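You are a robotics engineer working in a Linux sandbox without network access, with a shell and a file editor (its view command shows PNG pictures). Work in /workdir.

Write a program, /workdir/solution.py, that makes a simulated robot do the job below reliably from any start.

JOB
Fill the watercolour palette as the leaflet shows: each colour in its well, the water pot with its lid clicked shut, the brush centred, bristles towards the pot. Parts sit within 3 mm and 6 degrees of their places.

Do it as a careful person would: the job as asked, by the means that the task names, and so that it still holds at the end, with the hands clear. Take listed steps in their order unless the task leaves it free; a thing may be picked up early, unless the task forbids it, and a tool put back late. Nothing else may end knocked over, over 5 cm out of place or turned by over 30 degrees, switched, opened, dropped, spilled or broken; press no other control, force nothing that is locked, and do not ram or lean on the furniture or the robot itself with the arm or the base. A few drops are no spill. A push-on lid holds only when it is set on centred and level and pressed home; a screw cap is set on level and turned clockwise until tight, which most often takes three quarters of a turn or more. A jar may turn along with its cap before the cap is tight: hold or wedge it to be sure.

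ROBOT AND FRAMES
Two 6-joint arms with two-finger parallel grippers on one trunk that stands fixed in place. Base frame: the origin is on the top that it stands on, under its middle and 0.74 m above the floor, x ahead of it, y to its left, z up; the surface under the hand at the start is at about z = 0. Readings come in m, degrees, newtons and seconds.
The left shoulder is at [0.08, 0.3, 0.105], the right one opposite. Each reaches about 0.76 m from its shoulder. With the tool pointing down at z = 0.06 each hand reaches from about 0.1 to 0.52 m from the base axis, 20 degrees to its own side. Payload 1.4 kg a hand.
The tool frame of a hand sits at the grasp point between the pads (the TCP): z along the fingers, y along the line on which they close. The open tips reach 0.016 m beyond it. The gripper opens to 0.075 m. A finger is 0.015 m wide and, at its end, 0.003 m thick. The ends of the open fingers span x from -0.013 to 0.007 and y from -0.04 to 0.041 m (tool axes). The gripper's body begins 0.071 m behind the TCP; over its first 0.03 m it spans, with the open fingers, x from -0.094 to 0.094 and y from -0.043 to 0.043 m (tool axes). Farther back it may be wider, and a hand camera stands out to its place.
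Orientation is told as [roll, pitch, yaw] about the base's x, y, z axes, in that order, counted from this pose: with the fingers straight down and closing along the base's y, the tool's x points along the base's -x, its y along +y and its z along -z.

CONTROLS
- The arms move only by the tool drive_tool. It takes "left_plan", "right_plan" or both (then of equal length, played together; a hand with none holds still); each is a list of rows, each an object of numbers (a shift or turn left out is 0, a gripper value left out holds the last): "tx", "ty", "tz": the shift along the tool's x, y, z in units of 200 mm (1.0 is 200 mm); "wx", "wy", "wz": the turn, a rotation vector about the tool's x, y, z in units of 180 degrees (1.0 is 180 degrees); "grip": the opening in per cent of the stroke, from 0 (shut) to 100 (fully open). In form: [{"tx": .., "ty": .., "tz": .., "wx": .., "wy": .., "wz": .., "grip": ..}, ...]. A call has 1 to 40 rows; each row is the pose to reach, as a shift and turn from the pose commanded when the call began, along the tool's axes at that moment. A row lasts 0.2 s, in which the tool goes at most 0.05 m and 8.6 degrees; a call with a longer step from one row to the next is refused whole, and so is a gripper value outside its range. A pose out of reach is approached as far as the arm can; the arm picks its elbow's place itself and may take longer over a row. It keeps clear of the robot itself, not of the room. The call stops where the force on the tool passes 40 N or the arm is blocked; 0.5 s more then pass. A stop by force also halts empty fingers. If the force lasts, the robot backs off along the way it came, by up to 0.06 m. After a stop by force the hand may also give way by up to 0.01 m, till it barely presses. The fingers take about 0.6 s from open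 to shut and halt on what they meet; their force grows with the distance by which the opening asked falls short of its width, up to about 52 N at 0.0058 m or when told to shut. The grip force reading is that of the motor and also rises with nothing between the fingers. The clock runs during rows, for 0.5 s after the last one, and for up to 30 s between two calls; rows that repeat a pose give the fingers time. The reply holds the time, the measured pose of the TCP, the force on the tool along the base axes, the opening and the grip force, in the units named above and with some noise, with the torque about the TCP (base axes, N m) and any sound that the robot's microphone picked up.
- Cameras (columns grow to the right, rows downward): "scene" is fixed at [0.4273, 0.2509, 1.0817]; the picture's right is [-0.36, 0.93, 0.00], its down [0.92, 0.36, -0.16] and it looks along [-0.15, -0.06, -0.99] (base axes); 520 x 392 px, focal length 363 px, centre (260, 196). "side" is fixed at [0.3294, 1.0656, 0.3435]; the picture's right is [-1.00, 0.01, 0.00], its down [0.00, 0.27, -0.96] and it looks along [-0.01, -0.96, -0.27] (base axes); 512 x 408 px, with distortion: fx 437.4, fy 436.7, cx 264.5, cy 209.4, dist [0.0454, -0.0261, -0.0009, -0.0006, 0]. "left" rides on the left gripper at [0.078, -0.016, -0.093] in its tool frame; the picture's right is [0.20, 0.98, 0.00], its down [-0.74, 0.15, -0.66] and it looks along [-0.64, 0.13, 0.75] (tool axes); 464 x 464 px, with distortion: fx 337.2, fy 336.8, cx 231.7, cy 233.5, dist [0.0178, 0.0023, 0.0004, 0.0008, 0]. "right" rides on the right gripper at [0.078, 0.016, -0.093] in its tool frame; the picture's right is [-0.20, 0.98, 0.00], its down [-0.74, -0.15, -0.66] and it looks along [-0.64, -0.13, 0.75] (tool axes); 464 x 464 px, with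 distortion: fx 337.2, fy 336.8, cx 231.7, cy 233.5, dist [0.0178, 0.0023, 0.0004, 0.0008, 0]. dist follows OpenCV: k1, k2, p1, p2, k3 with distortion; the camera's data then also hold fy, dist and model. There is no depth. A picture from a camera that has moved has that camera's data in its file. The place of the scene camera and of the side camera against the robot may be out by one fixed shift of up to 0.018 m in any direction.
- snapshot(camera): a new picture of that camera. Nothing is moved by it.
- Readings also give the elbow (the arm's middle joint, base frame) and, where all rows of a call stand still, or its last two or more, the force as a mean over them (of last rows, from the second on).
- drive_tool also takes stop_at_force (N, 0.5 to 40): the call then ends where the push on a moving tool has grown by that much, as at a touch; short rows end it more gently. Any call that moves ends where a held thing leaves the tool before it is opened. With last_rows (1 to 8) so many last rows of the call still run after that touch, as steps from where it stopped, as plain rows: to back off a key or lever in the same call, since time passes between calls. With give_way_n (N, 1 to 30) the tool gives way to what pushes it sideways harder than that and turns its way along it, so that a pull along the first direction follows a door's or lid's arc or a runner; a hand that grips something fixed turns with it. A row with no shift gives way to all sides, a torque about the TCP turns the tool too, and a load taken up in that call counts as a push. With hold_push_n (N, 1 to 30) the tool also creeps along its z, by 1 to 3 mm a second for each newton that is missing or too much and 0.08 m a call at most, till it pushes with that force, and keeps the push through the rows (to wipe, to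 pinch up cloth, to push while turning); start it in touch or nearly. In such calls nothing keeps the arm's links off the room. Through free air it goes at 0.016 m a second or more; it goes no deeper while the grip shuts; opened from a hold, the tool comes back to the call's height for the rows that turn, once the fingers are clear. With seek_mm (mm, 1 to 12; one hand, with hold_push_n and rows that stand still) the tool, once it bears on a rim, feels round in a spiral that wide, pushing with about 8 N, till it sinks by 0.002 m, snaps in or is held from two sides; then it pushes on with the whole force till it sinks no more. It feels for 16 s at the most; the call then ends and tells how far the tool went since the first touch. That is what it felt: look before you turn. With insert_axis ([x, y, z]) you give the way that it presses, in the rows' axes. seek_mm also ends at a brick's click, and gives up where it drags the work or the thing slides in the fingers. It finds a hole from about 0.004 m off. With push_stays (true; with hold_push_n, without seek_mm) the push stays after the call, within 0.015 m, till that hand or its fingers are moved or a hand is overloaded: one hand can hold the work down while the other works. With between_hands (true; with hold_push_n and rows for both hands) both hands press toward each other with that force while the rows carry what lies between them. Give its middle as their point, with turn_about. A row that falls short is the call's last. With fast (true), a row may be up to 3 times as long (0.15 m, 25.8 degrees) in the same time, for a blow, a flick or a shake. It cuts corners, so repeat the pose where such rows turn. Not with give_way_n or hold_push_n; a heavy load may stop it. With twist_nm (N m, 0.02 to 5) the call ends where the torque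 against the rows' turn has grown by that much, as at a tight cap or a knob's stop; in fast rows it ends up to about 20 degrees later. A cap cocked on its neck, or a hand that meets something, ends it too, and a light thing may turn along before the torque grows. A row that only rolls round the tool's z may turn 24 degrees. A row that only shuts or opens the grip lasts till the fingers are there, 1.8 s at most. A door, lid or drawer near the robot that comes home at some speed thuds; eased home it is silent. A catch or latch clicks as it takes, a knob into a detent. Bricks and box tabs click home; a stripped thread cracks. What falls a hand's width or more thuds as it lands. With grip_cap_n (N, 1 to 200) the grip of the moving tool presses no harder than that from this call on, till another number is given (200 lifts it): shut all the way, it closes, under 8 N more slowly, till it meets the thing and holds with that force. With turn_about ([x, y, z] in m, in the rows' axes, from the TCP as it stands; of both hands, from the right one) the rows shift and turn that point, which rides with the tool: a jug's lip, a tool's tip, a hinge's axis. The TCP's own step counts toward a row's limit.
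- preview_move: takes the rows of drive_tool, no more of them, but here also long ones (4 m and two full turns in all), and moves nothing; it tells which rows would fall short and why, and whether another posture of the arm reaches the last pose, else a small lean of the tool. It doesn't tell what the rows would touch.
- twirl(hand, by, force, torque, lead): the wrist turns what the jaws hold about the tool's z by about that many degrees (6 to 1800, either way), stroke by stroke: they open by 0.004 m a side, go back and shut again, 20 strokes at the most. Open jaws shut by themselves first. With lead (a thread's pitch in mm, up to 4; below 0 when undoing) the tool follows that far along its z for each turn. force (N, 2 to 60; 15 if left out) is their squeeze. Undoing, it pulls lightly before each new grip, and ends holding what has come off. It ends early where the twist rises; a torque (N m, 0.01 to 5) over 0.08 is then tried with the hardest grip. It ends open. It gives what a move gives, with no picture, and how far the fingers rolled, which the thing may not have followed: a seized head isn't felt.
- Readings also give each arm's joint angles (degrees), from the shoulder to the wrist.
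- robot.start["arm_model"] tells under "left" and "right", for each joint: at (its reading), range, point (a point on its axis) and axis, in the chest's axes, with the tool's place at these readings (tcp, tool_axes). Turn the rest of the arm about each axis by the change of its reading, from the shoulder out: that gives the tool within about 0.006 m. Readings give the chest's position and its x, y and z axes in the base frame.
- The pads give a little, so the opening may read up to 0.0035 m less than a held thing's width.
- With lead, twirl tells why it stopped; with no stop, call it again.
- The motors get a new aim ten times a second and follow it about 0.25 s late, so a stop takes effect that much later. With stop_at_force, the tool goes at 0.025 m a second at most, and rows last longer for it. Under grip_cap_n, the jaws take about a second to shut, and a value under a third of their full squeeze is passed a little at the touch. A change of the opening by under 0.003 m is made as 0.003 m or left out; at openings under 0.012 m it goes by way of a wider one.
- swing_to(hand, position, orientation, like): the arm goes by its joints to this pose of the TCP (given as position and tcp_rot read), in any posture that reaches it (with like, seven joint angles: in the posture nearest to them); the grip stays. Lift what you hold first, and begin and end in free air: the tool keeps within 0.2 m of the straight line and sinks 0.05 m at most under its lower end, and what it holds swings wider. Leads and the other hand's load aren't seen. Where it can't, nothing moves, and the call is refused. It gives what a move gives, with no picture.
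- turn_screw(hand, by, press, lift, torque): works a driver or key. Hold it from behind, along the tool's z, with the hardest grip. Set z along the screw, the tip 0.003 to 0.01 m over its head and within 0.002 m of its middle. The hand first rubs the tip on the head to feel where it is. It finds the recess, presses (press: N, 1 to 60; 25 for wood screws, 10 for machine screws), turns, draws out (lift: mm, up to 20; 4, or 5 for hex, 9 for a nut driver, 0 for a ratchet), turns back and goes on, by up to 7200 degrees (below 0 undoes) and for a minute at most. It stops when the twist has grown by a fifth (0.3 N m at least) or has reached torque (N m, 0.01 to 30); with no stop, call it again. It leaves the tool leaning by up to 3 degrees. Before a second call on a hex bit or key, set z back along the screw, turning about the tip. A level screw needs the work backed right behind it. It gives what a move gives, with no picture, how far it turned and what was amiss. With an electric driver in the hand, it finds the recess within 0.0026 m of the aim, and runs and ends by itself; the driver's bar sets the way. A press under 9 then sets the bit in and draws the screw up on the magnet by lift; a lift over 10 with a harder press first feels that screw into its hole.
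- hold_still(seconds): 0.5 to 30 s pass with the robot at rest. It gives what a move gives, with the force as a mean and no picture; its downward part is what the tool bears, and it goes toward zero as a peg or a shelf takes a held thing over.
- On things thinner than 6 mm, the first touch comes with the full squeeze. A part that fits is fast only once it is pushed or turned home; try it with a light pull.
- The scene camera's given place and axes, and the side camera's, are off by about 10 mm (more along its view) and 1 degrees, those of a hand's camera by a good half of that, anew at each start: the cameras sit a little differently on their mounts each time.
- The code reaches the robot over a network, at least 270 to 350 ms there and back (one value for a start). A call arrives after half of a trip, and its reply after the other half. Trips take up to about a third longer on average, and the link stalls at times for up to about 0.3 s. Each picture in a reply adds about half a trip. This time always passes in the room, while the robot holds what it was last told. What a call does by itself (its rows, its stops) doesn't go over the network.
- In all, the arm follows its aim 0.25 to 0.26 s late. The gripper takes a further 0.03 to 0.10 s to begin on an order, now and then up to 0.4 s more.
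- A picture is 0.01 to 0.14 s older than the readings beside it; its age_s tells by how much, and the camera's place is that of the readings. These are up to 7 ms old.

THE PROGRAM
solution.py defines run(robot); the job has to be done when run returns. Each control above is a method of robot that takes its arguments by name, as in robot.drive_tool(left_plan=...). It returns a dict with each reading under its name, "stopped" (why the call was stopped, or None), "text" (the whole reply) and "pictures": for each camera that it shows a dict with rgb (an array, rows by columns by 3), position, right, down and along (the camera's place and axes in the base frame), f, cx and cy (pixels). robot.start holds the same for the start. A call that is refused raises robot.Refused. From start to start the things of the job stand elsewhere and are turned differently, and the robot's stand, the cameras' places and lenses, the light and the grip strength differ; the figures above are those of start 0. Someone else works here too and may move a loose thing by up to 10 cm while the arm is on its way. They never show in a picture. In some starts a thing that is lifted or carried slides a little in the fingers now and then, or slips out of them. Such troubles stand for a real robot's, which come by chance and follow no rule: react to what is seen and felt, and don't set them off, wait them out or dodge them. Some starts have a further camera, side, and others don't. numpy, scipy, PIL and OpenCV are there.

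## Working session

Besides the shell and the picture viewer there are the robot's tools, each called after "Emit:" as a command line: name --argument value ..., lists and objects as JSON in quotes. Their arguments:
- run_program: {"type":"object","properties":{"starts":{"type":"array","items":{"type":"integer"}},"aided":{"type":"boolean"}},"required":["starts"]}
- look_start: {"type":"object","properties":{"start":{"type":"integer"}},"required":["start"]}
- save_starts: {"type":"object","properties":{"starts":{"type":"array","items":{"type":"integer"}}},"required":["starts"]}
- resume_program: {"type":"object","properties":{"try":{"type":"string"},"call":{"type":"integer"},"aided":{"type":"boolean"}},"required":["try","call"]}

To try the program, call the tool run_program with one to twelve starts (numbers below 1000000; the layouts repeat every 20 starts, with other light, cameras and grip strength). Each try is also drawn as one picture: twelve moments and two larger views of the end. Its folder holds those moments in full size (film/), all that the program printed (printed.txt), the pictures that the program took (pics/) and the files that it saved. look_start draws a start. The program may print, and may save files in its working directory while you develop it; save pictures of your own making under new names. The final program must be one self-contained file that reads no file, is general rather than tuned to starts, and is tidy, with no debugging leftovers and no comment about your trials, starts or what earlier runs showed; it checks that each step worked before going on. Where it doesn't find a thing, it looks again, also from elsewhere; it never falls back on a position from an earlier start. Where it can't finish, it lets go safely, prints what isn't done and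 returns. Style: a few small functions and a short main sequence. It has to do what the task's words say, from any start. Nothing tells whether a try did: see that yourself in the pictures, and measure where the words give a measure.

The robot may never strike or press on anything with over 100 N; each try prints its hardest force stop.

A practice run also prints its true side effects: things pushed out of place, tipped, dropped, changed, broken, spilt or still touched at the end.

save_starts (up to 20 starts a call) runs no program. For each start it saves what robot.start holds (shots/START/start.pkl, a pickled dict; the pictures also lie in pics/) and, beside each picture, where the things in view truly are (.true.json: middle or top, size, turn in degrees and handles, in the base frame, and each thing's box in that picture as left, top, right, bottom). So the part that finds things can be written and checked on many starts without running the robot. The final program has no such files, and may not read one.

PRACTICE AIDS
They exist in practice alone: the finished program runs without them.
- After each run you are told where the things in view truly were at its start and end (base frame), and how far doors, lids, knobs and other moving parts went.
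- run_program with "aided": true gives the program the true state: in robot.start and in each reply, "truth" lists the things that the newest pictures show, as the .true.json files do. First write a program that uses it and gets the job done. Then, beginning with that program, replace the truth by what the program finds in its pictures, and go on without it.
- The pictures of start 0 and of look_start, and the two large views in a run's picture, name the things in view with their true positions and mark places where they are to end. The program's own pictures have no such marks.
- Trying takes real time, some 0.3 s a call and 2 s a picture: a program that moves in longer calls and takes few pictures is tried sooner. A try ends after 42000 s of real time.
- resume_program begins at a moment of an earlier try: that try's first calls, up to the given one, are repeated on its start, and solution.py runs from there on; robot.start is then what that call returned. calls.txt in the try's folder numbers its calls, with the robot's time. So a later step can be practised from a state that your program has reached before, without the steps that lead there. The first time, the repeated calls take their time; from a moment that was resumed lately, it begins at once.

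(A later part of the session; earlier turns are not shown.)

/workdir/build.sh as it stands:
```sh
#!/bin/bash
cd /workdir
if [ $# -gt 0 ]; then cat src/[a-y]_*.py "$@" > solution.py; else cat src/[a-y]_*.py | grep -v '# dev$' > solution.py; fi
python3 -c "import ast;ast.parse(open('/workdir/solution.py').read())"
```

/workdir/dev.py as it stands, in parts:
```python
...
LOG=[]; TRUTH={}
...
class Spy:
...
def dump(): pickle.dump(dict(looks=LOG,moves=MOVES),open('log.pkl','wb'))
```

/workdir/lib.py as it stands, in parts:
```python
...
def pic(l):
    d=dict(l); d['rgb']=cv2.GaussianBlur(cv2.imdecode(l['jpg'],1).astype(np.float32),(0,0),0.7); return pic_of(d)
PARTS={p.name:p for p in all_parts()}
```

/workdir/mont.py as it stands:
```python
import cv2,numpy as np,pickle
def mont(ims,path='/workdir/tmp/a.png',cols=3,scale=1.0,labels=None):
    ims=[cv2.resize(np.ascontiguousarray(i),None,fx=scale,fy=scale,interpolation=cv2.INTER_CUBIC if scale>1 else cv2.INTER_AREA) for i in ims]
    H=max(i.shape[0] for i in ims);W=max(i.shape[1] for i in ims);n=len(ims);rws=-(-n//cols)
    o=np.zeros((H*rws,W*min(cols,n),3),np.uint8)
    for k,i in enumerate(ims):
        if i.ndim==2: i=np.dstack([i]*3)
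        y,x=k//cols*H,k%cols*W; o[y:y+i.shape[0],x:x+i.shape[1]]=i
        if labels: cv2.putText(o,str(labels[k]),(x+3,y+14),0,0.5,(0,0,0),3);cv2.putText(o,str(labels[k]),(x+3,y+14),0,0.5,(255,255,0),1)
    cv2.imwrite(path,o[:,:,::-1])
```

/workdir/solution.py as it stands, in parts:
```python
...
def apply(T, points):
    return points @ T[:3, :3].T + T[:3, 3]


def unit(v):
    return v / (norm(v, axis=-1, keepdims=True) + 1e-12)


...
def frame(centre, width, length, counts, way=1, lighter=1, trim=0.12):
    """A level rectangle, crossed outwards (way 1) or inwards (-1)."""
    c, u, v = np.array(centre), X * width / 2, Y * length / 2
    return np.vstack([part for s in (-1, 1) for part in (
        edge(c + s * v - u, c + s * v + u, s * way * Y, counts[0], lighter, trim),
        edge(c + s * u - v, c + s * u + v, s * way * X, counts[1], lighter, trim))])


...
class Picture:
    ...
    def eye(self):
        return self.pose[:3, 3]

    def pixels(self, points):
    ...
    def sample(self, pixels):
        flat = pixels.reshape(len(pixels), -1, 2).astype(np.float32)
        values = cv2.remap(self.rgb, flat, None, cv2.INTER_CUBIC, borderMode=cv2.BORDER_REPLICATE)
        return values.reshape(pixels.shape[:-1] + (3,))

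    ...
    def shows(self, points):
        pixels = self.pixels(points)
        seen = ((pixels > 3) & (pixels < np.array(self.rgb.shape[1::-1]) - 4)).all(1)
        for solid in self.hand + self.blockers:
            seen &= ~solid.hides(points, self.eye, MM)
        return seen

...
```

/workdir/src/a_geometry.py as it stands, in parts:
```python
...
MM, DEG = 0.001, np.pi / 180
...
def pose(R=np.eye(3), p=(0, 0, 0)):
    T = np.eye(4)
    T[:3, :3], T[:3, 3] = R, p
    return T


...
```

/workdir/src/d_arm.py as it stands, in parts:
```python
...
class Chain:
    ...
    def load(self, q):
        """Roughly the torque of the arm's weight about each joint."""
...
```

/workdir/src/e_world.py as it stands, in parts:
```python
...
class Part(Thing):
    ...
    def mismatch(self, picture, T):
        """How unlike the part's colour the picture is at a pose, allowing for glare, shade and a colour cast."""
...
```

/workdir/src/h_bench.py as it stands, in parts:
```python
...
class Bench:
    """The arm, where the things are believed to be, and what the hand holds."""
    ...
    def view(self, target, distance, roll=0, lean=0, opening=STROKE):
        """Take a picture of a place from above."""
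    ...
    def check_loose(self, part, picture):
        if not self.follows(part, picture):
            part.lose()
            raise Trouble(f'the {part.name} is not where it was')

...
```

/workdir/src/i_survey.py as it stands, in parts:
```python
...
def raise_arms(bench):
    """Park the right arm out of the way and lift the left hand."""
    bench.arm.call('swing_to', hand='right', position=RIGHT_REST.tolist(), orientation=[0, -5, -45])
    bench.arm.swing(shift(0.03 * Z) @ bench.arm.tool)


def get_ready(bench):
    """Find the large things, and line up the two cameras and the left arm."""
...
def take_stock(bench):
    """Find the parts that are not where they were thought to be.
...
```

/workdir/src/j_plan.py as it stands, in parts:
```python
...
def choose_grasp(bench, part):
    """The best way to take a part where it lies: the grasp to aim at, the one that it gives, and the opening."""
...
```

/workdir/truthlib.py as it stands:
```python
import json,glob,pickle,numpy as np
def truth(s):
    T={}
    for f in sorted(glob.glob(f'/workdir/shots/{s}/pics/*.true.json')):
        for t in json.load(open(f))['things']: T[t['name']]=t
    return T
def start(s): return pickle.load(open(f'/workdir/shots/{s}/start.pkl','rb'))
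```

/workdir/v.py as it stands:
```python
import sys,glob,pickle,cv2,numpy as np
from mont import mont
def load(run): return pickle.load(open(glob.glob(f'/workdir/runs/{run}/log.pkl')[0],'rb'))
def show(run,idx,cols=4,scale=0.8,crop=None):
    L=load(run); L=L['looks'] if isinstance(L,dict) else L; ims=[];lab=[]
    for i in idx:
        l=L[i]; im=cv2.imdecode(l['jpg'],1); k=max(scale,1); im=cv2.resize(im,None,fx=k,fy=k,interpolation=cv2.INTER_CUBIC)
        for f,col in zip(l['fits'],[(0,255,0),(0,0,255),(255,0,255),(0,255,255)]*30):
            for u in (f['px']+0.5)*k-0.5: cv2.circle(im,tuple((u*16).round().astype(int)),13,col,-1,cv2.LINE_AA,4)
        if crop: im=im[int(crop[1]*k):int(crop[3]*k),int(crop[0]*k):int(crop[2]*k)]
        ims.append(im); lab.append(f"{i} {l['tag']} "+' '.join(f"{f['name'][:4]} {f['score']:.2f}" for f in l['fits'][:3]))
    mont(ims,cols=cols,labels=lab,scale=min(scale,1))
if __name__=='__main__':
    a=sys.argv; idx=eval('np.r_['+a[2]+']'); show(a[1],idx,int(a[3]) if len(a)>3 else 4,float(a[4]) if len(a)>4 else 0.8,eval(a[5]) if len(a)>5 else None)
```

```bash
cd /workdir && cat src/d_arm.py src/f_clear.py src/g_calibrate.py
```

```text
# ---------------------------------------------------------------- the arm

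JOINTS = [0, 1, 3, 4, 5, 6]  # which of the seven readings belong to real joints
FRICTION = np.array([0.2, 0.35, 0.35, 0.35, 0.3, 0.25]) * DEG  # how far each joint stays behind its aim
SHAKE = np.array([0.3, 0.55, -0.7, 0.6, 0.3, 0.35]) * DEG  # a wobble that frees the joints but hardly moves the tool
STIFFNESS = np.array([80, 80, 80, 22, 22, 22])  # N m per radian
HUB = np.radians([0, 100, 65, 90])  # the middle joints in a high posture to pass through
STROKE, ELBOW_BEND, ELBOW_FOLD = 75 * MM, 32 * DEG, 125 * DEG
CAMERA = np.array([78, -16, -93]) * MM


class Chain:
    """The kinematics of an arm: three parallel joints between a base joint and a two-joint wrist."""

    def __init__(self, model, chest):
        self.rest, self.limits = np.radians(model['at'])[JOINTS], np.radians(model['range'])[JOINTS]
        self.points, self.axes = np.array(model['point'])[JOINTS] + chest, unit(np.array(model['axis'])[JOINTS])
        tool_axes = Rotation.from_matrix(np.transpose(model['tool_axes']))
        self.tool = pose(tool_axes.as_matrix(), np.add(model['tcp'], chest))
        self.wrist = self.points[5] + self.axes[5] * ((self.points[4] - self.points[5]) @ self.axes[5])

    def motions(self, q):
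        """How each link has moved from the model's posture."""
        steps = [about(p, axis * a) for p, axis, a in zip(self.points, self.axes, q - self.rest)]
        return list(itertools.accumulate(steps, np.matmul))

    def forward(self, q):
        return self.motions(q)[-1] @ self.tool

    def inverse(self, T):
        """The joint angles for a pose, whatever their limits; None beyond the arm's length."""
        (base, shoulder, elbow, hand, _, _), (up, side, _, _, swivel, roll) = self.points, self.axes
        motion = T @ inv(self.tool)
        first = angle(self.wrist - base, apply(motion, self.wrist) - base, up)
        motion = about(base, -first * up) @ motion
        pointing = motion[:3, :3] @ roll
        pitch = angle(np.cross(side, roll), np.cross(side, pointing), side)
        fifth = angle(roll, turn(-pitch * side) @ pointing, swivel)
        sixth = angle(swivel, turn(-fifth * swivel) @ turn(-pitch * side) @ motion[:3, :3] @ swivel, roll)
        goal = apply(motion, self.wrist) + turn(pitch * side) @ (hand - self.wrist) - shoulder
        upper, fore = elbow - shoulder, hand - elbow
        cosine = (goal @ goal - upper @ upper - fore @ fore) / (2 * norm(upper) * norm(fore))
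        if abs(cosine) > 1:
            return None
        third = np.arccos(cosine) - angle(upper, fore, side)
        second = angle(upper + turn(third * side) @ fore, goal, side)
        middle = self.limits.mean(1)
        q = self.rest + [first, second, third, pitch - second - third, fifth, sixth]
        return (q - middle + np.pi) % (2 * np.pi) - np.pi + middle

    def load(self, q):
        """Roughly the torque of the arm's weight about each joint."""
        links = self.motions(q)
        masses = ((1, 1.3, self.points[1:3].mean(0)), (2, 1.0, self.points[2:4].mean(0)), (3, 0.5, self.points[4]),
                  (4, 0.4, self.points[4]), (5, 0.8, apply(self.tool, np.array([-44, 0, -110]) * MM)))
        moments = np.array([[*(mass * apply(links[link], place)), mass] for link, mass, place in masses])
        beyond = np.cumsum(np.vstack([np.zeros(4), moments])[::-1], 0)[::-1]
        arms = [b[:3] - b[3] * apply(link, p) for b, link, p in zip(beyond, links, self.points)]
        return np.sum(np.cross(arms, -9.8 * Z) * [link[:3, :3] @ a for link, a in zip(links, self.axes)], 1)


class Arm:
    """The left arm. Poses are true ones: the joints' offsets and sag are allowed for."""

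    def __init__(self, robot):
        self.robot, self.reply = robot, robot.start
        self.chain = Chain(robot.start['arm_model']['left'], robot.start['chest position'])
        self.told_mount = inv(self.chain.tool) @ Picture(robot.start['pictures']['left']).pose
        self.mount = pose(self.told_mount[:3, :3], CAMERA)
        self.offsets, self.sag = np.zeros(6), np.array([0, 0.0005, 0.0015, 0.012, 0.003, 0])
        self.angles, self.droop, self.heard = self.chain.rest, np.zeros(6), ''
        self.aim, self.adrift = self.chain.tool, True

    @property
    def opening(self):
        return self.reply['left_opening']

    @property
    def tool(self):
        return self.true_pose(self.angles)

    def true_pose(self, q):
        return self.chain.forward(q + self.offsets + self.sag * self.chain.load(q))

    def reaches(self, T, margin=3 * DEG):
        q = self.chain.inverse(T)
        low, high = self.chain.limits.T + self.offsets
        return q is not None and q[2] > ELBOW_BEND and all((low + margin < q) & (q < high - margin))

    def joints(self, T):
        q = self.chain.inverse(T)
        if q is None:
            raise Trouble('a pose is out of reach')
        return q - self.offsets - self.sag * self.chain.load(q)

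    def call(self, control, **arguments):
        try:
            return getattr(self.robot, control)(**arguments)
        except self.robot.Refused as refusal:
            raise Trouble(f'{control} was refused: {refusal}') from refusal

    def note(self, reply):
        self.reply, self.heard = reply, self.heard + str(reply.get('heard', ''))
        R = Rotation.from_euler('xyz', reply['left_tcp_rot'], degrees=True).as_matrix()
        self.read = pose(R @ DOWN, reply['left_position'])
        q = self.chain.inverse(self.read)
        self.angles = np.radians(reply['left_joint angles'])[JOINTS] if q is None else q

    def swing(self, T):
        """Go to a pose by the joints, which also tells anew what pose the robot was last commanded."""
        aim = self.chain.forward(self.joints(T))
        rot = Rotation.from_matrix(aim[:3, :3] @ DOWN).as_euler('xyz', degrees=True)
        self.note(self.call('swing_to', hand='left', position=aim[:3, 3].tolist(), orientation=rot.tolist(),
                            like=list(self.reply['left_joint angles'])))
        self.aim, self.adrift = aim, False

    def rows(self, aims):
        steps = [between(self.aim, T) / np.repeat([0.2, np.pi], 3) for T in aims]
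        return [dict(zip(('tx', 'ty', 'tz', 'wx', 'wy', 'wz'), step.tolist())) for step in steps]

    def allows(self, poses):
        """Whether the robot, which keeps clear of its own body, would let the tool get to the poses."""
        postures = [self.joints(T) for T in poses]
        hub = np.r_[postures[0][0], HUB, postures[0][5]]
        way = [*np.linspace(self.angles, hub, 7), *np.linspace(hub, postures[0], 7), *postures]
        return 'fall short' not in self.call('preview_move', left_plan=self.rows(map(self.chain.forward, way)))['text']

    def play(self, postures, opening=None, slack=20 * MM, **options):
        """Run through joint postures, one to a row, and end within the slack of the last one."""
        postures = np.clip(postures, *(self.chain.limits.T + [[DEG / 2], [-DEG / 2]]))
        for first in range(0, len(postures), 40):
            aims = [self.chain.forward(q) for q in postures[first:first + 40]]
            rows = self.rows(aims)
            if opening is not None:
                rows[0]['grip'] = float(np.clip(100 * opening / STROKE, 0, 100))
            self.note(self.call('drive_tool', left_plan=rows, **options))
            self.aim, self.adrift = aims[-1], self.adrift or 'out of reach' in self.reply['text']
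            if self.reply['stopped'] or norm(between(self.aim, self.read)[:3]) > slack:
                self.aim, self.adrift = self.read, True
                raise Trouble(self.reply['stopped'] or 'the arm did not get where it was sent')

    def spaced(self, postures, step):
        """Postures from the commanded one through the given ones, at most a row's step apart."""
        out = [self.chain.inverse(self.aim)]
        for q in postures:
            start = out[-1]
            path = [self.chain.forward(start + f * (q - start)) for f in np.linspace(0, 1, 5)]
            gaps = np.array([between(A, B) for A, B in zip(path, path[1:])])
            count = int(4 * (norm(gaps.reshape(4, 2, 3), axis=2) / [step, 7 * DEG]).max()) + 1
            out += [start + (q - start) * (i + 1) / count for i in range(count)]
        return out[1:]

    def glide(self, poses, step):
        """Move through nearby poses in straight lines, leading each joint by its friction."""
        here, path = self.tool, []
        for T in poses:
            gap = between(here, T)
            count = int(max(norm(gap[:3]) / step, norm(gap[3:]) / (6 * step))) + 1
            path += [self.joints(here @ nudge(gap * (i + 1) / count)) for i in range(count)]
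            here = T
        postures, behind = [], self.angles
        for q in path:
            lead = np.clip(2 * (q - behind), -FRICTION, FRICTION)
            postures.append(q + lead + self.droop)
            behind = np.clip(behind, q - FRICTION / 2, q + FRICTION / 2)
        self.play(self.spaced(postures, 0.04))

    def settle(self, T):
        """Go to a nearby pose and shake the joints free of their friction there."""
        q = self.joints(T)
        way = self.spaced([q + self.droop], 6 * MM)
        shakes = [way[-1] + SHAKE * size for size in np.repeat([1.6, -1.4, 1.2, -1, 0.8, -0.6], 2)]
        self.play(way + shakes + way[-1:])
        lag = np.clip(0.3 * (q - self.angles), -FRICTION / 2, FRICTION / 2)
        self.droop = np.clip(self.droop + lag, -2 * FRICTION, 2 * FRICTION)

    def lean_on(self, T, point, force):
        """Aim the joints beyond a pose, just so that their springs push a point down with about that force."""
        q = self.joints(T)
        levers = [apply(self.chain.forward(q + 1e-4 * e) - self.chain.forward(q), point)[2] / 1e-4 for e in np.eye(6)]
        beyond = q - force * np.array(levers) / STIFFNESS
        self.play(self.spaced([beyond], 3 * MM) + [beyond] * 3, slack=np.inf)

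    def grip(self, opening, force=None):
        options = {} if force is None else dict(grip_cap_n=force)
        self.play([self.chain.inverse(self.aim)] * 2, opening, **options)

    def look(self):
        """A picture from the hand's camera, with the camera's true pose."""
        picture = Picture(self.robot.snapshot(camera='left')['pictures']['left'])
        q = self.chain.inverse(picture.pose @ inv(self.told_mount))
        self.angles = self.angles if q is None else q
        tool = self.tool
        picture.pose = tool @ self.mount
        picture.hand = [Solid(apply(tool, hull)) for hull in hand_hulls(self.opening)]
        return picture


# ---------------------------------------------------------------- keeping clear of them

def wire(corners, gap):
    """The corners, and points along all lines between them."""
    points = np.vstack([np.linspace(a, b, int(norm(a - b) / gap) + 2) for a, b in itertools.combinations(corners, 2)])
    return np.vstack([corners, points[np.unique((points / (0.6 * gap)).round(), axis=0, return_index=True)[1]]])


ARM_BASE = np.array([0.06, 0.3, 0])
RIGHT_BASE, RIGHT_REST = np.array([0.06, -0.3, 0]), np.array([0.24, -0.48, 0.14])
# The table, the trunk, the left arm's base and the right arm at rest.
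FIXTURES = [Solid(corners) for corners in (
    box((4000, 4000, 100), -50 * Z), drum(58, 0, 110), drum(52, 0, 170) + ARM_BASE,
    np.vstack([drum(32, 0, 800), drum(65, 0, 400) + RIGHT_BASE]),
    np.vstack([drum(65, 0, 400) + RIGHT_BASE, drum(80, -20, 260) + RIGHT_REST]))]
FLOOR = Solid(box((4000, 4000, 60)))  # the layer in which parts may lie unseen
BALL = unit(grid(*[(-1, 0, 1)] * 3))
FINGER_POINTS = np.vstack([wire(np.array(piece) * MM, gap * MM) for piece, gap in zip(FINGER_PIECES, (6, 16))])
BODY_POINTS = np.vstack([wire(box((108, 110, 26), (-42, 0, -78)), 30 * MM), drum(34, -190, -130) - 44 * MM * X,
                         np.linspace([-0.01, 0, -0.11], CAMERA, 8)])


def clearances(arm, T, opening, solids, load=np.zeros((0, 3))):
    """The gap between the hand, with the points that it carries, and each of the solids."""
    finger = FINGER_POINTS + Y * opening / 2
    camera = arm.mount[:3, 3] + 19 * MM * BALL + 5 * MM * unit(CAMERA)
    wrist = apply(T @ inv(arm.chain.tool), arm.chain.wrist)
    motor = wrist + 0.055 * unit(np.cross(np.cross(Z, wrist - ARM_BASE), -T[:3, 2])) + 0.045 * BALL
    points = np.vstack([apply(T, np.vstack([finger, finger * [1, -1, 1], BODY_POINTS, camera, load])), motor])
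    return np.array([s.distance(points).min() if norm(s.centre - T[:3, 3]) < s.radius + 0.3 else 1 for s in solids])


def outward(p):
    return unit((p - ARM_BASE) * [1, 1, 0])


def stance(p, lean, roll):
    """The tool's axes over a place: leaned away from the arm's base, then rolled."""
    return turn(heading(outward(p)) * Z) @ turn(-lean * DEG * Y) @ DOWN @ turn(roll * DEG * Z)


def exits(arm, T):
    """Postures above a pose, drawn in or leaned only as far as need be."""
    out, found = outward(T[:3, 3]), []
    for height in (0.012, 0.025, 0.045, 0.08, 0.13):
        options = sorted(grid((0, 15, 30, 50, 80, -20), (0, 7, 15, 30)), key=lambda c: abs(c[0]) + 2 * c[1])
        poses = (shift(height * Z - back * MM * out) @ about(T[:3, 3], lean * DEG * np.cross(out, Z)) @ T
                 for back, lean in options)
        found += [arm.joints(above) for above in itertools.islice(filter(arm.reaches, poses), 1)]
    return found


def route(arm, goal, opening, solids, load):
    """The shortest of some chains of postures that lead to a pose clear of the solids."""
    start, first, last = arm.tool, arm.angles, arm.joints(goal)
    ends = [(T[:3, 3], clearances(arm, T, opening, solids, load)) for T in (start, goal)]
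    ends = [(p, np.minimum(gaps, max(gaps.min(), 4 * MM)) - 2 * MM) for p, gaps in ends]

    @functools.cache
    def free(a, b, margin):
        """Whether the way keeps the margin; near its ends it only has to draw away from what is close there."""
        for q in np.linspace(a, b, int(np.abs(np.subtract(b, a)).max() / (3 * DEG)) + 3)[1:]:
            T = arm.true_pose(q)
            needs = [gaps + np.where(gaps < 0, 0.5, 0.25) * max(norm(T[:3, 3] - p) - 0.01, 0) for p, gaps in ends]
            if any(clearances(arm, T, opening, solids, load) < np.minimum(*needs).clip(max=margin)):
                return False
        return True

    hubs = [[np.r_[first[0] * a + last[0] * (1 - a), HUB, first[5] * b + last[5] * (1 - b)]]
            for a, b in grid((0, 0.5, 1), (0, 0.5, 1))]
    hubs += [[np.r_[0, HUB, q[5]] for q in (first, last)]]
    ups, downs = ([[]] + [[q] for q in exits(arm, T)] for T in (start, goal))
    paths = [[first] + up + hub + down + [last] for up in ups for hub in [[]] + hubs for down in downs]
    paths.sort(key=lambda path: norm(np.diff(path, axis=0) * [1, 1, 1, 0.5, 0.5, 0.2], axis=1).sum())
    for margin, path in itertools.product((13 * MM if len(load) else 20 * MM, 8 * MM, 2 * MM), paths):
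        if all(free(tuple(a), tuple(b), margin) for a, b in zip(path, path[1:])):
            return path[1:]
    raise Trouble('there is no clear way for the arm')


def viewpoints(arm, target, solids, distance, roll=0, lean=0):
    """Poses from which the hand's camera looks steeply at a place, past the fingertips; the best come first."""
    options = []
    for leaning, rolling, farther in grid(range(-10, 50, 10), range(-100, 101, 25), (0, 0.03, 0.07)):
        R = stance(target, leaning, rolling)
        for up, aside in ((14, 0), (0, 0), (16, 20), (16, -20)):
            ray = R @ arm.mount[:3, :3] @ turn(np.radians([up, aside, 0])) @ Z
            unwished = abs(rolling - roll) + abs(leaning - lean)
            cost = 60 * (1 + ray[2]) + 150 * farther + unwished / 6 - up / 5 + abs(aside)
            options.append((cost, pose(R, target - (distance + farther) * ray - R @ arm.mount[:3, 3])))
    for _, T in sorted(options, key=lambda option: option[0]):
        if arm.reaches(T) and arm.joints(T)[2] < ELBOW_FOLD and min(clearances(arm, T, STROKE, solids)) > 25 * MM:
            yield T


# ---------------------------------------------------------------- calibration

def find_mount(arm):
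    """Where the hand's camera sits against the fingers, from their outline in its picture."""
    picture, fingers = arm.look(), Thing('fingers')
    fingers.tone, fingers.outline = 'grey', lambda eye: finger_outline(arm.opening)
    picture.pose, picture.hand = pose(arm.told_mount[:3, :3], CAMERA), []
    guesses = [shift(depth * MM * picture.pose[:3, 2] + across * MM * picture.pose[:3, 0])
               for depth in range(-21, 22, 3) for across in (-8, 0, 8)]
    T, score = picture.search(fingers, guesses, 0.02, (8, 8, 8, 0.4, 0.4, 0.4))
    print('offsets mount', score)  # dev
    if score < 0.5:
        raise Trouble('the hand does not see its fingers well enough')
    return inv(T) @ picture.pose


def fit_arm(arm, views, palette):
    """Joint offsets and camera mount that make all views agree on a level palette; gives its pose and the misfit."""
    mount = arm.mount

    def misfit(x):
        arm.offsets, arm.mount = x[:6], mount @ nudge(x[6:12])
        lying = level(np.r_[palette[:2, 3], PALETTE_TOP] + x[12:15], heading(palette[:, 0]) + x[15])
        return lying, np.array([between(arm.true_pose(q), lying @ inv(seen) @ inv(arm.mount)) for q, seen in views])

    spread = np.r_[np.array([0.2, 1.5, 1.5, 2, 2, 3]) * DEG, [0.5 * MM] * 3, [0.3 * DEG] * 3, 0.1, 0.1, 1.5 * MM, 1]
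    noise = np.repeat([0.7 * MM, 0.2 * DEG], 3)
    best = least_squares(lambda x: np.r_[(misfit(x)[1] / noise).ravel(), x / spread], np.zeros(16),
                         x_scale=spread, loss='soft_l1')
    lying, errors = misfit(best.x)
    return lying, np.median(norm(errors[:, :3], axis=1))
```

```bash
cd /workdir && cat lib.py w.py; ls runs | sed 's/_start.*//' | uniq -c | tail -12; ls runs | grep -E '^0(19|2)' | tr '\n' ' '; grep -c "white pan" runs/02[012]*/log.txt | tr '\n' ' '; echo; grep -H "^take white" runs/0{17,18,19,20,21,22}*/log.txt | sed 's/runs.//;s/.log.txt//' | cut -c1-90
```

```text
import glob,pickle,sys,time
from truthlib import *
from mont import mont
for f in sorted(glob.glob('/workdir/src/[a-y]_*.py')): exec(compile(open(f).read(),f,'exec'))
np.set_printoptions(precision=2,suppress=True,linewidth=170)
class FakeRobot:
    def __init__(s,n): s.start=start(n)
def overlay(pic,items,crop=None,scale=2):
    im=cv2.resize(np.clip(pic.rgb,0,255).astype(np.uint8),None,fx=scale,fy=scale,interpolation=cv2.INTER_CUBIC)
    for outline,T,col in items:
        rows,at,n=pic.trace(outline,T); seen=pic.shows(apply(T,rows[:,:3]))
        for u in (at[seen]+0.5)*scale-0.5: cv2.circle(im,tuple((u*16).round().astype(int)),14,col,-1,cv2.LINE_AA,4)
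    if crop is not None:
        c,h=crop; c=(np.clip(pic.pixels(c),h,np.array(pic.rgb.shape[1::-1])-h)*scale).astype(int); h=int(h*scale); im=im[c[1]-h:c[1]+h,c[0]-h:c[0]+h]
    return im
def pic_of(l):
    p=Picture.__new__(Picture); p.rgb=l['rgb'].astype(np.float32); p.focal=l['focal']; p.centre=l['centre']; p.distortion=np.array(l['distortion']); p.pose=l['pose']
    p.blockers=[]; p.hand=[Solid(apply(l['tool'],h)) for h in hand_hulls(l['opening'])]; return p
def mmdeg(v): return v*np.repeat([1000,57.296],3)
from v import load
def pic(l):
    d=dict(l); d['rgb']=cv2.GaussianBlur(cv2.imdecode(l['jpg'],1).astype(np.float32),(0,0),0.7); return pic_of(d)
PARTS={p.name:p for p in all_parts()}
"""python3 w.py RUN 'start:look,...' cols scale [crop]"""
from v import *
import functools
load=functools.lru_cache(None)(load)
def tile(run,i,k,crop):
    l=load(run)['looks'][i]; im=cv2.imdecode(l['jpg'],1); im=cv2.resize(im,None,fx=k,fy=k,interpolation=cv2.INTER_CUBIC if k>1 else cv2.INTER_AREA)
    for f,col in zip(l['fits'],[(0,255,0),(0,0,255),(255,0,255)]*30):
        for u in (f['px']+0.5)*k-0.5: cv2.circle(im,tuple((u*16).round().astype(int)),11,col,-1,cv2.LINE_AA,4)
    if crop: im=im[int(crop[1]*k):int(crop[3]*k),int(crop[0]*k):int(crop[2]*k)]
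    return im,f"{run[9:]}:{i} {l['tag'][:6]} "+' '.join(f"{f['name'][:3]} {f['score']:.2f}" for f in l['fits'][:2])
if __name__=='__main__':
    a=sys.argv; crop=eval(a[5]) if len(a)>5 else None
    T=[tile(f'{a[1]}_start{x.split(":")[0]}',int(x.split(':')[1]),float(a[4]),crop) for x in a[2].split(',')]
    mont([t[0] for t in T],cols=int(a[3]),labels=[t[1] for t in T],scale=1)
      1 010
      2 011
      1 014
      3 015
     12 016
      1 017
      8 018
     12 019
     12 020
     12 021
     12 022
     12 023
019_start21 019_start24 019_start25 019_start27 019_start28 019_start29 019_start30 019_start31 019_start32 019_start35 019_start36 019_start38 020_start60 020_start62 020_start63 020_start65 020_start66 020_start67 020_start69 020_start71 020_start73 020_start74 020_start77 020_start79 021_start61 021_start64 021_start66 021_start67 021_start68 021_start69 021_start70 021_start72 021_start74 021_start75 021_start76 021_start78 022_start80 022_start82 022_start83 022_start85 022_start86 022_start87 022_start89 022_start91 022_start93 022_start94 022_start97 022_start99 023_start100 023_start103 023_start105 023_start117 023_start81 023_start84 023_start88 023_start90 023_start92 023_start95 023_start96 023_start98 runs/020_start60/log.txt:18 runs/020_start62/log.txt:16 runs/020_start63/log.txt:16 runs/020_start65/log.txt:78 runs/020_start66/log.txt:1 runs/020_start67/log.txt:221 runs/020_start69/log.txt:157 runs/020_start71/log.txt:33 runs/020_start73/log.txt:17 runs/020_start74/log.txt:29 runs/020_start77/log.txt:20 runs/020_start79/log.txt:17 runs/021_start61/log.txt:40 runs/021_start64/log.txt:32 runs/021_start66/log.txt:16 runs/021_start67/log.txt:20 runs/021_start68/log.txt:36 runs/021_start69/log.txt:19 runs/021_start70/log.txt:19 runs/021_start72/log.txt:18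 runs/021_start74/log.txt:16 runs/021_start75/log.txt:26 runs/021_start76/log.txt:24 runs/021_start78/log.txt:39 runs/022_start80/log.txt:19 runs/022_start82/log.txt:18 runs/022_start83/log.txt:34 runs/022_start85/log.txt:24 runs/022_start86/log.txt:19 runs/022_start87/log.txt:17 runs/022_start89/log.txt:18 runs/022_start91/log.txt:37 runs/022_start93/log.txt:17 runs/022_start94/log.txt:17 runs/022_start97/log.txt:22 runs/022_start99/log.txt:16 
018_start0:take white pan 1.4 (0, 0, 0, 20)
018_start11:take white pan 17.4 (1, 10, 5, 20)
018_start13:take white pan 1.8 (3, 0, 0, 20)
018_start14:take white pan 1.7 (0, 0, 0, 20)
018_start17:take white pan 18.4 (1, -30, 0, 20)
018_start3:take white pan 1.8 (3, 0, 0, 20)
018_start6:take white pan 15.8 (1, 15, 3, 20)
018_start7:take white pan 2.4 (0, 0, 0, 20)
019_start21:take white pan 1.0 (3, 0, (0, 0), 0, 20)
019_start24:take white pan 1.0 (3, 0, (0, 0), 0, 20)
019_start25:take white pan 0.6 (0, 0, (0, 0), 0, 20)
019_start27:take white pan 2.4 (2, 0, (0, 0), 0, 20)
019_start28:take white pan 1.7 (0, -5, (0, 0), 0, 20)
019_start29:take white pan 0.8 (2, 0, (0, 0), 0, 20)
019_start30:take white pan 22.1 (3, 40, (10, 0), 0, 20)
019_start31:take white pan 28.0 (1, 15, (0, 20), 0, 20)
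019_start31:take white pan 3.9 (1, -10, (0, 0), 0, 20)
019_start32:take white pan 27.0 (3, 35, (20, 0), 0, 20)
019_start32:take white pan 3.2 (0, 0, (0, 0), 0, 20)
019_start35:take white pan 0.5 (2, 0, (0, 0), 0, 20)
019_start36:take white pan 0.8 (0, 0, (0, 0), 0, 20)
019_start38:take white pan 0.8 (3, 0, (0, 0), 0, 20)
020_start60:take white pan 0.6 (2, 0, (0, 0), 0, 20)
020_start62:take white pan 0.8 (0, 0, (0, 0), 0, 20)
020_start63:take white pan 1.1 (0, 0, (0, 0), 0, 20)
020_start65:take white pan 52.2 (1, -65, (-10, 0), 0, 20)
020_start65:take white pan 1.1 (0, 0, (0, 0), 0, 20)
020_start65:take white pan 1.8 (1, 0, (0, 0), 0, 20)
020_start65:take white pan 35.9 (0, 65, (0, -20), 0, 20)
020_start65:take white pan 49.8 (0, -50, (20, 0), 3, 20)
020_start65:take white pan 27.7 (0, -60, (0, 0), 0, 20)
020_start65:take white pan 36.3 (0, -65, (0, -10), 0, 20)
020_start65:take white pan 41.2 (0, -70, (-10, 0), 3, 20)
020_start65:take white pan 0.6 (2, 0, (0, 0), 0, 20)
020_start65:take white pan 2.4 (3, 0, (0, 0), 0, 20)
020_start67:take white pan 1.9 (0, 0, (0, 0), 0, 20)
020_start67:take white pan 1.7 (0, 0, (0, 0), 0, 20)
020_start67:take white pan 4.1 (1, 0, (10, 0), 0, 20)
020_start67:take white pan 1.1 (0, 0, (0, 0), 0, 20)
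020_start67:take white pan 2.9 (1, -5, (0, 0), 0, 20)
020_start67:take white pan 1.1 (0, 0, (0, 0), 0, 20)
020_start67:take white pan 3.2 (1, -5, (0, 0), 0, 20)
020_start67:take white pan 2.8 (1, -5, (0, 0), 0, 20)
020_start67:take white pan 17.9 (3, -5, (0, 0), 3, 20)
020_start67:take white pan inf None
020_start67:take white pan inf None
020_start67:take white pan inf None
020_start67:take white pan inf None
020_start67:take white pan inf None
020_start67:take white pan inf None
020_start67:take white pan inf None
020_start67:take white pan inf None
020_start67:take white pan inf None
020_start67:take white pan inf None
020_start67:take white pan inf None
020_start67:take white pan inf None
020_start67:take white pan inf None
020_start67:take white pan inf None
020_start67:take white pan inf None
020_start67:take white pan inf None
020_start67:take white pan inf None
020_start67:take white pan inf None
020_start67:take white pan inf None
020_start67:take white pan inf None
020_start67:take white pan inf None
020_start67:take white pan inf None
020_start67:take white pan inf None
020_start69:take white pan 0.8 (2, 0, (0, 0), 0, 20)
020_start69:take white pan 1.4 (1, 0, (0, 0), 0, 20)
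020_start69:take white pan 1.3 (1, 0, (0, 0), 0, 20)
020_start69:take white pan 1.2 (0, 0, (0, 0), 0, 20)
020_start69:take white pan 9.8 (3, -5, (10, 0), 0, 14)
020_start69:take white pan inf None
020_start69:take white pan inf None
020_start69:take white pan inf None
020_start69:take white pan 42.1 (0, -20, (10, 0), 3, 20)
020_start69:take white pan inf None
020_start69:take white pan 52.3 (0, -15, (0, 20), 3, 20)
020_start69:take white pan 45.5 (0, -20, (0, 10), 3, 20)
020_start71:take white pan 24.4 (1, 5, (0, 20), 0, 20)
020_start71:take white pan 1.8 (1, 0, (0, 0), 0, 20)
020_start73:take white pan 1.0 (2, 0, (0, 0), 0, 20)
020_start74:take white pan 0.9 (2, 0, (0, 0), 0, 20)
020_start77:take white pan 20.6 (1, -30, (0, 0), 0, 20)
020_start79:take white pan 0.6 (0, 0, (0, 0), 0, 20)
021_start61:take white pan 1.2 (2, 0, (0, 0), 0, 20)
021_start61:take white pan 4.3 (2, 0, (0, 0), 0, 20)
021_start61:take white pan 3.3 (3, 0, (0, 0), 0, 20)
021_start64:take white pan 1.4 (2, 0, (0, 0), 0, 20)
021_start64:take white pan 1.7 (2, 0, (0, 0), 0, 20)
021_start66:take white pan 12.0 (0, -20, (0, 10), 0, 20)
021_start67:take white pan 1.2 (0, 0, (0, 0), 0, 20)
021_start68:take white pan 3.0 (0, -10, (0, 0), 0, 20)
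021_start68:take white pan 1.9 (2, -5, (0, 0), 0, 20)
021_start69:take white pan 0.8 (2, 0, (0, 0), 0, 20)
021_start70:take white pan 22.9 (3, 40, (10, 0), 0, 20)
021_start72:take white pan 27.2 (3, 35, (20, 0), 0, 20)
021_start74:take white pan 0.9 (2, 0, (0, 0), 0, 20)
021_start75:take white pan 0.5 (0, 0, (0, 0), 0, 20)
021_start76:take white pan 0.8 (0, 0, (0, 0), 0, 20)
021_start78:take white pan 4.7 (3, 0, (0, 0), 0, 20)
021_start78:take white pan 1.5 (2, 0, (0, 0), 0, 20)
021_start78:take white pan 27.3 (0, 0, (0, 0), 3, 20)
022_start80:take white pan 0.6 (2, 0, (0, 0), 0, 20)
022_start82:take white pan 0.8 (0, 0, (0, 0), 0, 20)
022_start83:take white pan 12.1 (0, -25, (0, 0), 0, 20)
022_start83:take white pan 1.1 (0, 0, (0, 0), 0, 20)
022_start85:take white pan 0.6 (2, 0, (0, 0), 0, 20)
022_start85:take white pan 2.5 (3, 0, (0, 0), 0, 20)
022_start86:take white pan 11.4 (0, -20, (0, 10), 0, 20)
022_start87:take white pan 1.1 (0, 0, (0, 0), 0, 20)
022_start89:take white pan 0.8 (0, 0, (0, 0), 0, 20)
022_start91:take white pan 27.6 (1, 5, (0, 20), 0, 20)
022_start91:take white pan 1.9 (1, 0, (0, 0), 0, 20)
022_start93:take white pan 1.0 (2, 0, (0, 0), 0, 20)
022_start94:take white pan 0.9 (0, 0, (0, 0), 0, 20)
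022_start97:take white pan 21.0 (1, -30, (0, 0), 0, 20)
022_start97:take white pan 1.9 (1, 0, (0, 0), 0, 20)
022_start99:take white pan 0.6 (0, 0, (0, 0), 0, 20)grep: runs/017*/log.txt: No such file or directory
```

```bash
cd /workdir && cat > x11.py <<'E'
import builtins, traceback
LINES=[]
def print(*a):
    s=' '.join(str(x) for x in a); LINES.append(s)
_sightings=sightings
def sightings(bench,picture,scene,points,wanted):
    found=_sightings(bench,picture,scene,points,wanted)
    for part,T,cost in found:
        if part.name=='white pan' and cost<14: print('   sight',len(LOG)-1,(T[:3,3]*1000).round(),T[2,:3].round(2).tolist(),round(cost,1),round(part.mismatch(picture,T),1),round(part.mismatch(scene,T),1))
    STATE.append(dict(look=len(LOG)-1,points=points,scene=scene.pose,board=bench.board.pose,palette=bench.palette.pose,leaflet=bench.leaflet.pose))
    return found
STATE=[]
def run(robot):
    try:
        bench=Bench(Spy(robot)); raise_arms(bench); get_ready(bench); take_stock(bench)
        part=bench.parts[0]; print(part.pose.round(3).tolist())
        bench.check_loose(part, bench.view(part.pose[:3, 3], part.distance, 0, opening=55 * MM)); print(part.pose.round(3).tolist())
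        choose_grasp(bench,part)
    except Exception: print(traceback.format_exc())
    finally:
        dump(); pickle.dump(STATE,open('state.pkl','wb')); builtins.print('\n'.join(LINES[-45:]))
E
./build.sh dev.py x11.py; python3 - <<'E'
import json
for t in json.load(open(__import__('glob').glob('/workdir/shots/12/**/*scene*.true.json',recursive=True)[0])):
    if 'white' in t['name'] or 'board' in t['name']: print(t)
E
```

```text
Traceback (most recent call last):
  File "<stdin>", line 3, in <module>
TypeError: string indices must be integers, not 'str'
```

Emit:
run_program --starts '[92]'

```text
start 92: the program ran to its end; ended at 197 s after 61 calls; force stops 0; side effects: none; picture: runs/024_start92/film.png
truly, at the start (base frame, m): beech palette middle [0.375, 0.163, 0.028], turned -135.0 degrees; white watercolour pan middle [0.134, -0.07, 0.012], turned 65.0 degrees; yellow watercolour pan middle [0.54, 0.312, 0.016], turned -73.0 degrees; orange watercolour pan middle [0.166, -0.011, 0.016], turned -135.0 degrees; red watercolour pan middle [0.66, 0.289, 0.016], turned 108.0 degrees; pink watercolour pan middle [0.531, 0.516, 0.007], turned 160.0 degrees; purple watercolour pan middle [0.155, 0.135, 0.016], turned -91.0 degrees; blue watercolour pan middle [0.343, 0.417, 0.007], turned -178.0 degrees; green watercolour pan middle [0.113, 0.091, 0.016], turned -65.0 degrees; brown watercolour pan middle [0.552, 0.368, 0.016], turned -135.0 degrees; black watercolour pan middle [0.507, 0.254, 0.016], turned -30.0 degrees; steel water pot middle [0.327, -0.04, 0.027], turned -131.0 degrees; wash brush middle [0.288, 0.247, 0.022], turned -135.0 degrees; teal pot lid middle [0.225, -0.117, 0.015], turned 163.0 degrees; watercolour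 board middle [0.361, 0.177, 0.009], turned -135.0 degrees; watercolour palette leaflet middle [0.552, -0.019, 0.133], turned -133.0 degrees
truly, at the end (base frame, m): beech palette middle [0.375, 0.163, 0.028], turned -135.0 degrees; white watercolour pan middle [0.134, -0.07, 0.012], turned 65.0 degrees; yellow watercolour pan middle [0.485, 0.372, 0.016], turned -73.0 degrees; orange watercolour pan middle [0.166, -0.011, 0.016], turned -135.0 degrees; red watercolour pan middle [0.66, 0.289, 0.016], turned 108.0 degrees; pink watercolour pan middle [0.531, 0.516, 0.007], turned 160.0 degrees; purple watercolour pan middle [0.155, 0.135, 0.016], turned -91.0 degrees; blue watercolour pan middle [0.343, 0.417, 0.007], turned -178.0 degrees; green watercolour pan middle [0.113, 0.091, 0.016], turned -65.0 degrees; brown watercolour pan middle [0.552, 0.368, 0.016], turned -135.0 degrees; black watercolour pan middle [0.507, 0.254, 0.016], turned -30.0 degrees; steel water pot middle [0.327, -0.04, 0.027], turned -131.0 degrees; wash brush middle [0.288, 0.247, 0.022], turned -135.0 degrees; teal pot lid middle [0.225, -0.117, 0.015], turned 163.0 degrees; watercolour board middle [0.361, 0.177, 0.009], turned -135.0 degrees; watercolour palette leaflet middle [0.552, -0.019, 0.133], turned -133.0 degrees
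offsets mount 0.825724109163458
palette 0.8361496598034447
board 0.7927291345736178
leaflet 0.8639438878149445
calibration view 0.8568019009560625
calibration view 0.8491955201923143
calibration view 0.8402415852658314
calibration view 0.8214788126127845
calibration view 0.8715094718457644
calibration view 0.8610453692266632
calibration view 0.8602175051540818
offsets [ 0.  -0.4  0.2  0.9  2.4  0.9] 0.0005042167284488629
palette 0.8347923881962543
board 0.7907349958914708
leaflet 0.861777482702691
   sight 8 [519. 525.  10.] [-0.01, -0.02, 1.0] 13.0 5.2 6.0
   sight 8 [519. 525.  10.] [-0.01, -0.02, 1.0] 13.0 5.2 6.0
   sight 9 [529. 318.  19.] [0.02, 0.03, 1.0] 13.2 2.0 6.5
   sight 9 [530. 318.  19.] [0.01, -0.04, 1.0] 13.1 2.0 6.5
   sight 11 [129. -69.  17.] [-0.47, 0.01, 0.88] 4.3 0.1 0.9
   sight 11 [129. -69.  17.] [0.47, 0.01, -0.88] 9.4 0.9 1.1
   sight 11 [129. -69.  17.] [-0.47, 0.01, 0.88] 4.3 0.1 0.9
   sight 11 [129. -69.  17.] [0.47, 0.01, -0.88] 9.3 0.9 1.1
   sight 11 [128. -71.  12.] [-1.0, -0.07, -0.04] 10.5 2.1 1.6
   sight 11 [128. -71.  12.] [1.0, -0.07, 0.04] 10.0 1.7 1.6
   sight 11 [128. -71.  12.] [-1.0, -0.07, -0.04] 10.5 2.1 1.5
   sight 11 [128. -71.  12.] [1.0, -0.07, 0.04] 10.0 1.7 1.6
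   sight 13 [105.  90.  20.] [0.03, -0.0, 1.0] 13.5 5.8 6.2
   sight 13 [105.  90.  20.] [0.03, -0.0, 1.0] 13.5 5.8 6.2
stock {'white pan': 4.3, 'yellow pan': 7.5, 'orange pan': 2.4, 'red pan': 6.7, 'pink pan': 3.9, 'purple pan': 2.4, 'blue pan': 3.3, 'green pan': 2.9, 'brown pan': 7.2, 'black pan': 2.5, 'water pot': 6.9, 'lid': 8.2, 'brush': 4.6}
[[-0.359, 0.911, -0.203, 0.129], [-0.805, -0.412, -0.427, -0.069], [-0.473, 0.01, 0.881, 0.017], [0.0, 0.0, 0.0, 1.0]]
   #26 sees white pan 0.90 [ 0.  -0.2  0.  -0.3  0.2 -0.1]  
   mismatch 0.1
[[-0.36, 0.911, -0.2, 0.129], [-0.803, -0.412, -0.431, -0.069], [-0.475, 0.005, 0.88, 0.017], [0.0, 0.0, 0.0, 1.0]]
take white pan 29.5 (3, 40, (20, 0), 0, 20)
```

```bash
cd /workdir && cp old/final_023.py solution.py && python3 - <<'E'
import cv2,json
from mont import mont
ks=[('096',200,140),('113',225,150),('152',320,70),('189',230,150),('193',225,130),('205',250,165),('222',230,165),('240',235,190),('250',235,190),('269',240,160)]
T=[]
for k,x,y in ks:
    im=cv2.imread(f'runs/023_start92/pics/{k}_left.png')[...,::-1]; x=min(max(x,70),394);y=min(max(y,70),394)
    T.append((255*(im[y-70:y+70,x-70:x+70]/255)**2).astype('uint8'))
mont(T,cols=5,labels=[k[0] for k in ks],scale=2)
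E
cat > t66.py <<'E'
"""groove dip of the white pan in every logged look"""
from lib import *
W=PARTS['white pan']
def dips(p,T,up=1):
    rows=frame((0,0,6.9*up),21.9,33.9,(12,12),trim=0.15)
    steps=np.arange(-2.4,1.61,0.2)
    pts=rows[:,None,:3]+steps[:,None]*MM*rows[:,None,6:9]
    prof=p.sample(p.pixels(apply(T,pts))).mean(2).reshape(8,6,-1).mean(1)
    seen=p.shows(apply(T,rows[:,:3]+1.5*MM*rows[:,6:9])).reshape(8,6).all(1)
    dip=(np.minimum(np.maximum.accumulate(prof,1),np.maximum.accumulate(prof[:,::-1],1)[:,::-1])-prof).max(1)
    return dip*seen,np.median(prof[:,:4]),prof,seen
if __name__=='__main__':
  out={}
  for d in sorted(glob.glob('runs/02[12]_start*')):
    run=d[5:]; L=load(run)['looks']; r=[]
    for i,l in enumerate(L):
        for f in l['fits']:
            if f['name']=='white pan' and f['score']>0.45:
                p=pic(l); eye=apply(inv(f['T']),p.eye)
                dip,lev,_,seen=dips(p,f['T'],np.sign(eye[2]))
                r.append((i,l['tag'][:4],norm(eye),unit(eye)[2],np.sort(dip)[-3],lev))
    out[run]=r
    print(run[2:].replace('_start',':'),' '.join(f'{t[0]}{x:.0f}' + ('s' if lev>248 else '') for i,t,dist,el,x,lev in r))
  pickle.dump(out,open('tmp/dips.pkl','wb'))
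E
python3 t66.py
```

```text
1:61 v0s c18s c35s c32s t1s i0 i0 i1 a1s v0s v0s c1s c24s c29s c27s t1 v0s c0s c1s c4s t0s i1s i0s i1s v0s v0s
1:64 v3 c12 c21 c22 c21 t0 i0 i0 i0 a11 v3 v11 c11 c27 c29 c23 t5 i5 i5 a9s v4s v5s
1:66 v1 c4 c9 c10 t0 i0 i0 a21 v0 v0
1:67 v0s c4s c10 c12 t3 i1 i5 i4 i3 a5 v0 v0s v0
1:68 v2s c8 c9 c9 c9 t0 i0 i0 i0 i0 i0 i0 i0 i0 v6 c3 c21 c16 c16 t5 i1 i0 a5 v0 v0
1:69 v0s c2 c11 c11 t6 i6 i6 i5 a5 v0 v1 v0
1:70 v5 c13s c24 c26 c22s t20 i31 i31 a20s v11 v0 v8s
1:72 v0 c3 c8s c10s t10 i11 i11 i11 i11 a3 v0 v0
1:74 v8 c13 c27 c29 t9 i10 i14 a17s v0 v2
1:75 v4s c9s c42 c43 c44 t1 i0 i0 i0 i0 i0 i0 a7s v0 v2 v0 v9
1:76 v1s c3 c8 c12 t9 i12 i11 i11 i12 i7 i9 i8 a5s v0 v0 v0
1:78 v15s c10s v8s c4s c37 c42 t11 i8 i8 i8 a25s v8s c25s c38 c34 t0 i0 i0 i0 i0 i0 i0 a20s v0 v12s v0
2:80 v3s c12s c33s c32s c26s t12 i14 i14 i17 i13 a16 v0 v0s
2:82 v4 c14 c22 c22 t5 i18 i19 i21 i21 a9 v0 v0
2:83 v6s c12 c21 c15s c23 i0 i0 i0 a12 v6 v20 v15 c25 c40 c45 t12 i16 i15 i20 i20 a19 v16 v17
2:85 v3s c6s c17 c19 c20 t4 v3s c10 c20 c18 t14 i5 i6 a6s v0 v0
2:86 v0s c0s c6s c6s c4s i0 i2 i2 a1s v0s v0s
2:87 v6 c11 c19 c18 t8 i10 i11 i9 a12 v0 v0
2:89 v4s c14s c23 c18 t15 i9 i9 i9 i6 a19 v1 v1
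2:91 v2 c6 c10s c12s v0s c1s c15s c19s c17s t3 i3 i4 i4 i0s i4 i0s a6s v2s v0
2:93 v4 c6s c24 c25 t6 i7 i9 i8 a16 v0s v0
2:94 v16s c20 c41 c34 t16 i22 i16 i18 a28 v0 v3
2:97 v0s c0s c11s t0s v1s c4s c17s c20s t3 i0 i0 a4s v0s v2s
2:99 v0s c10 c23s c23 t3 i3 i1 a6 v0s v0s
```

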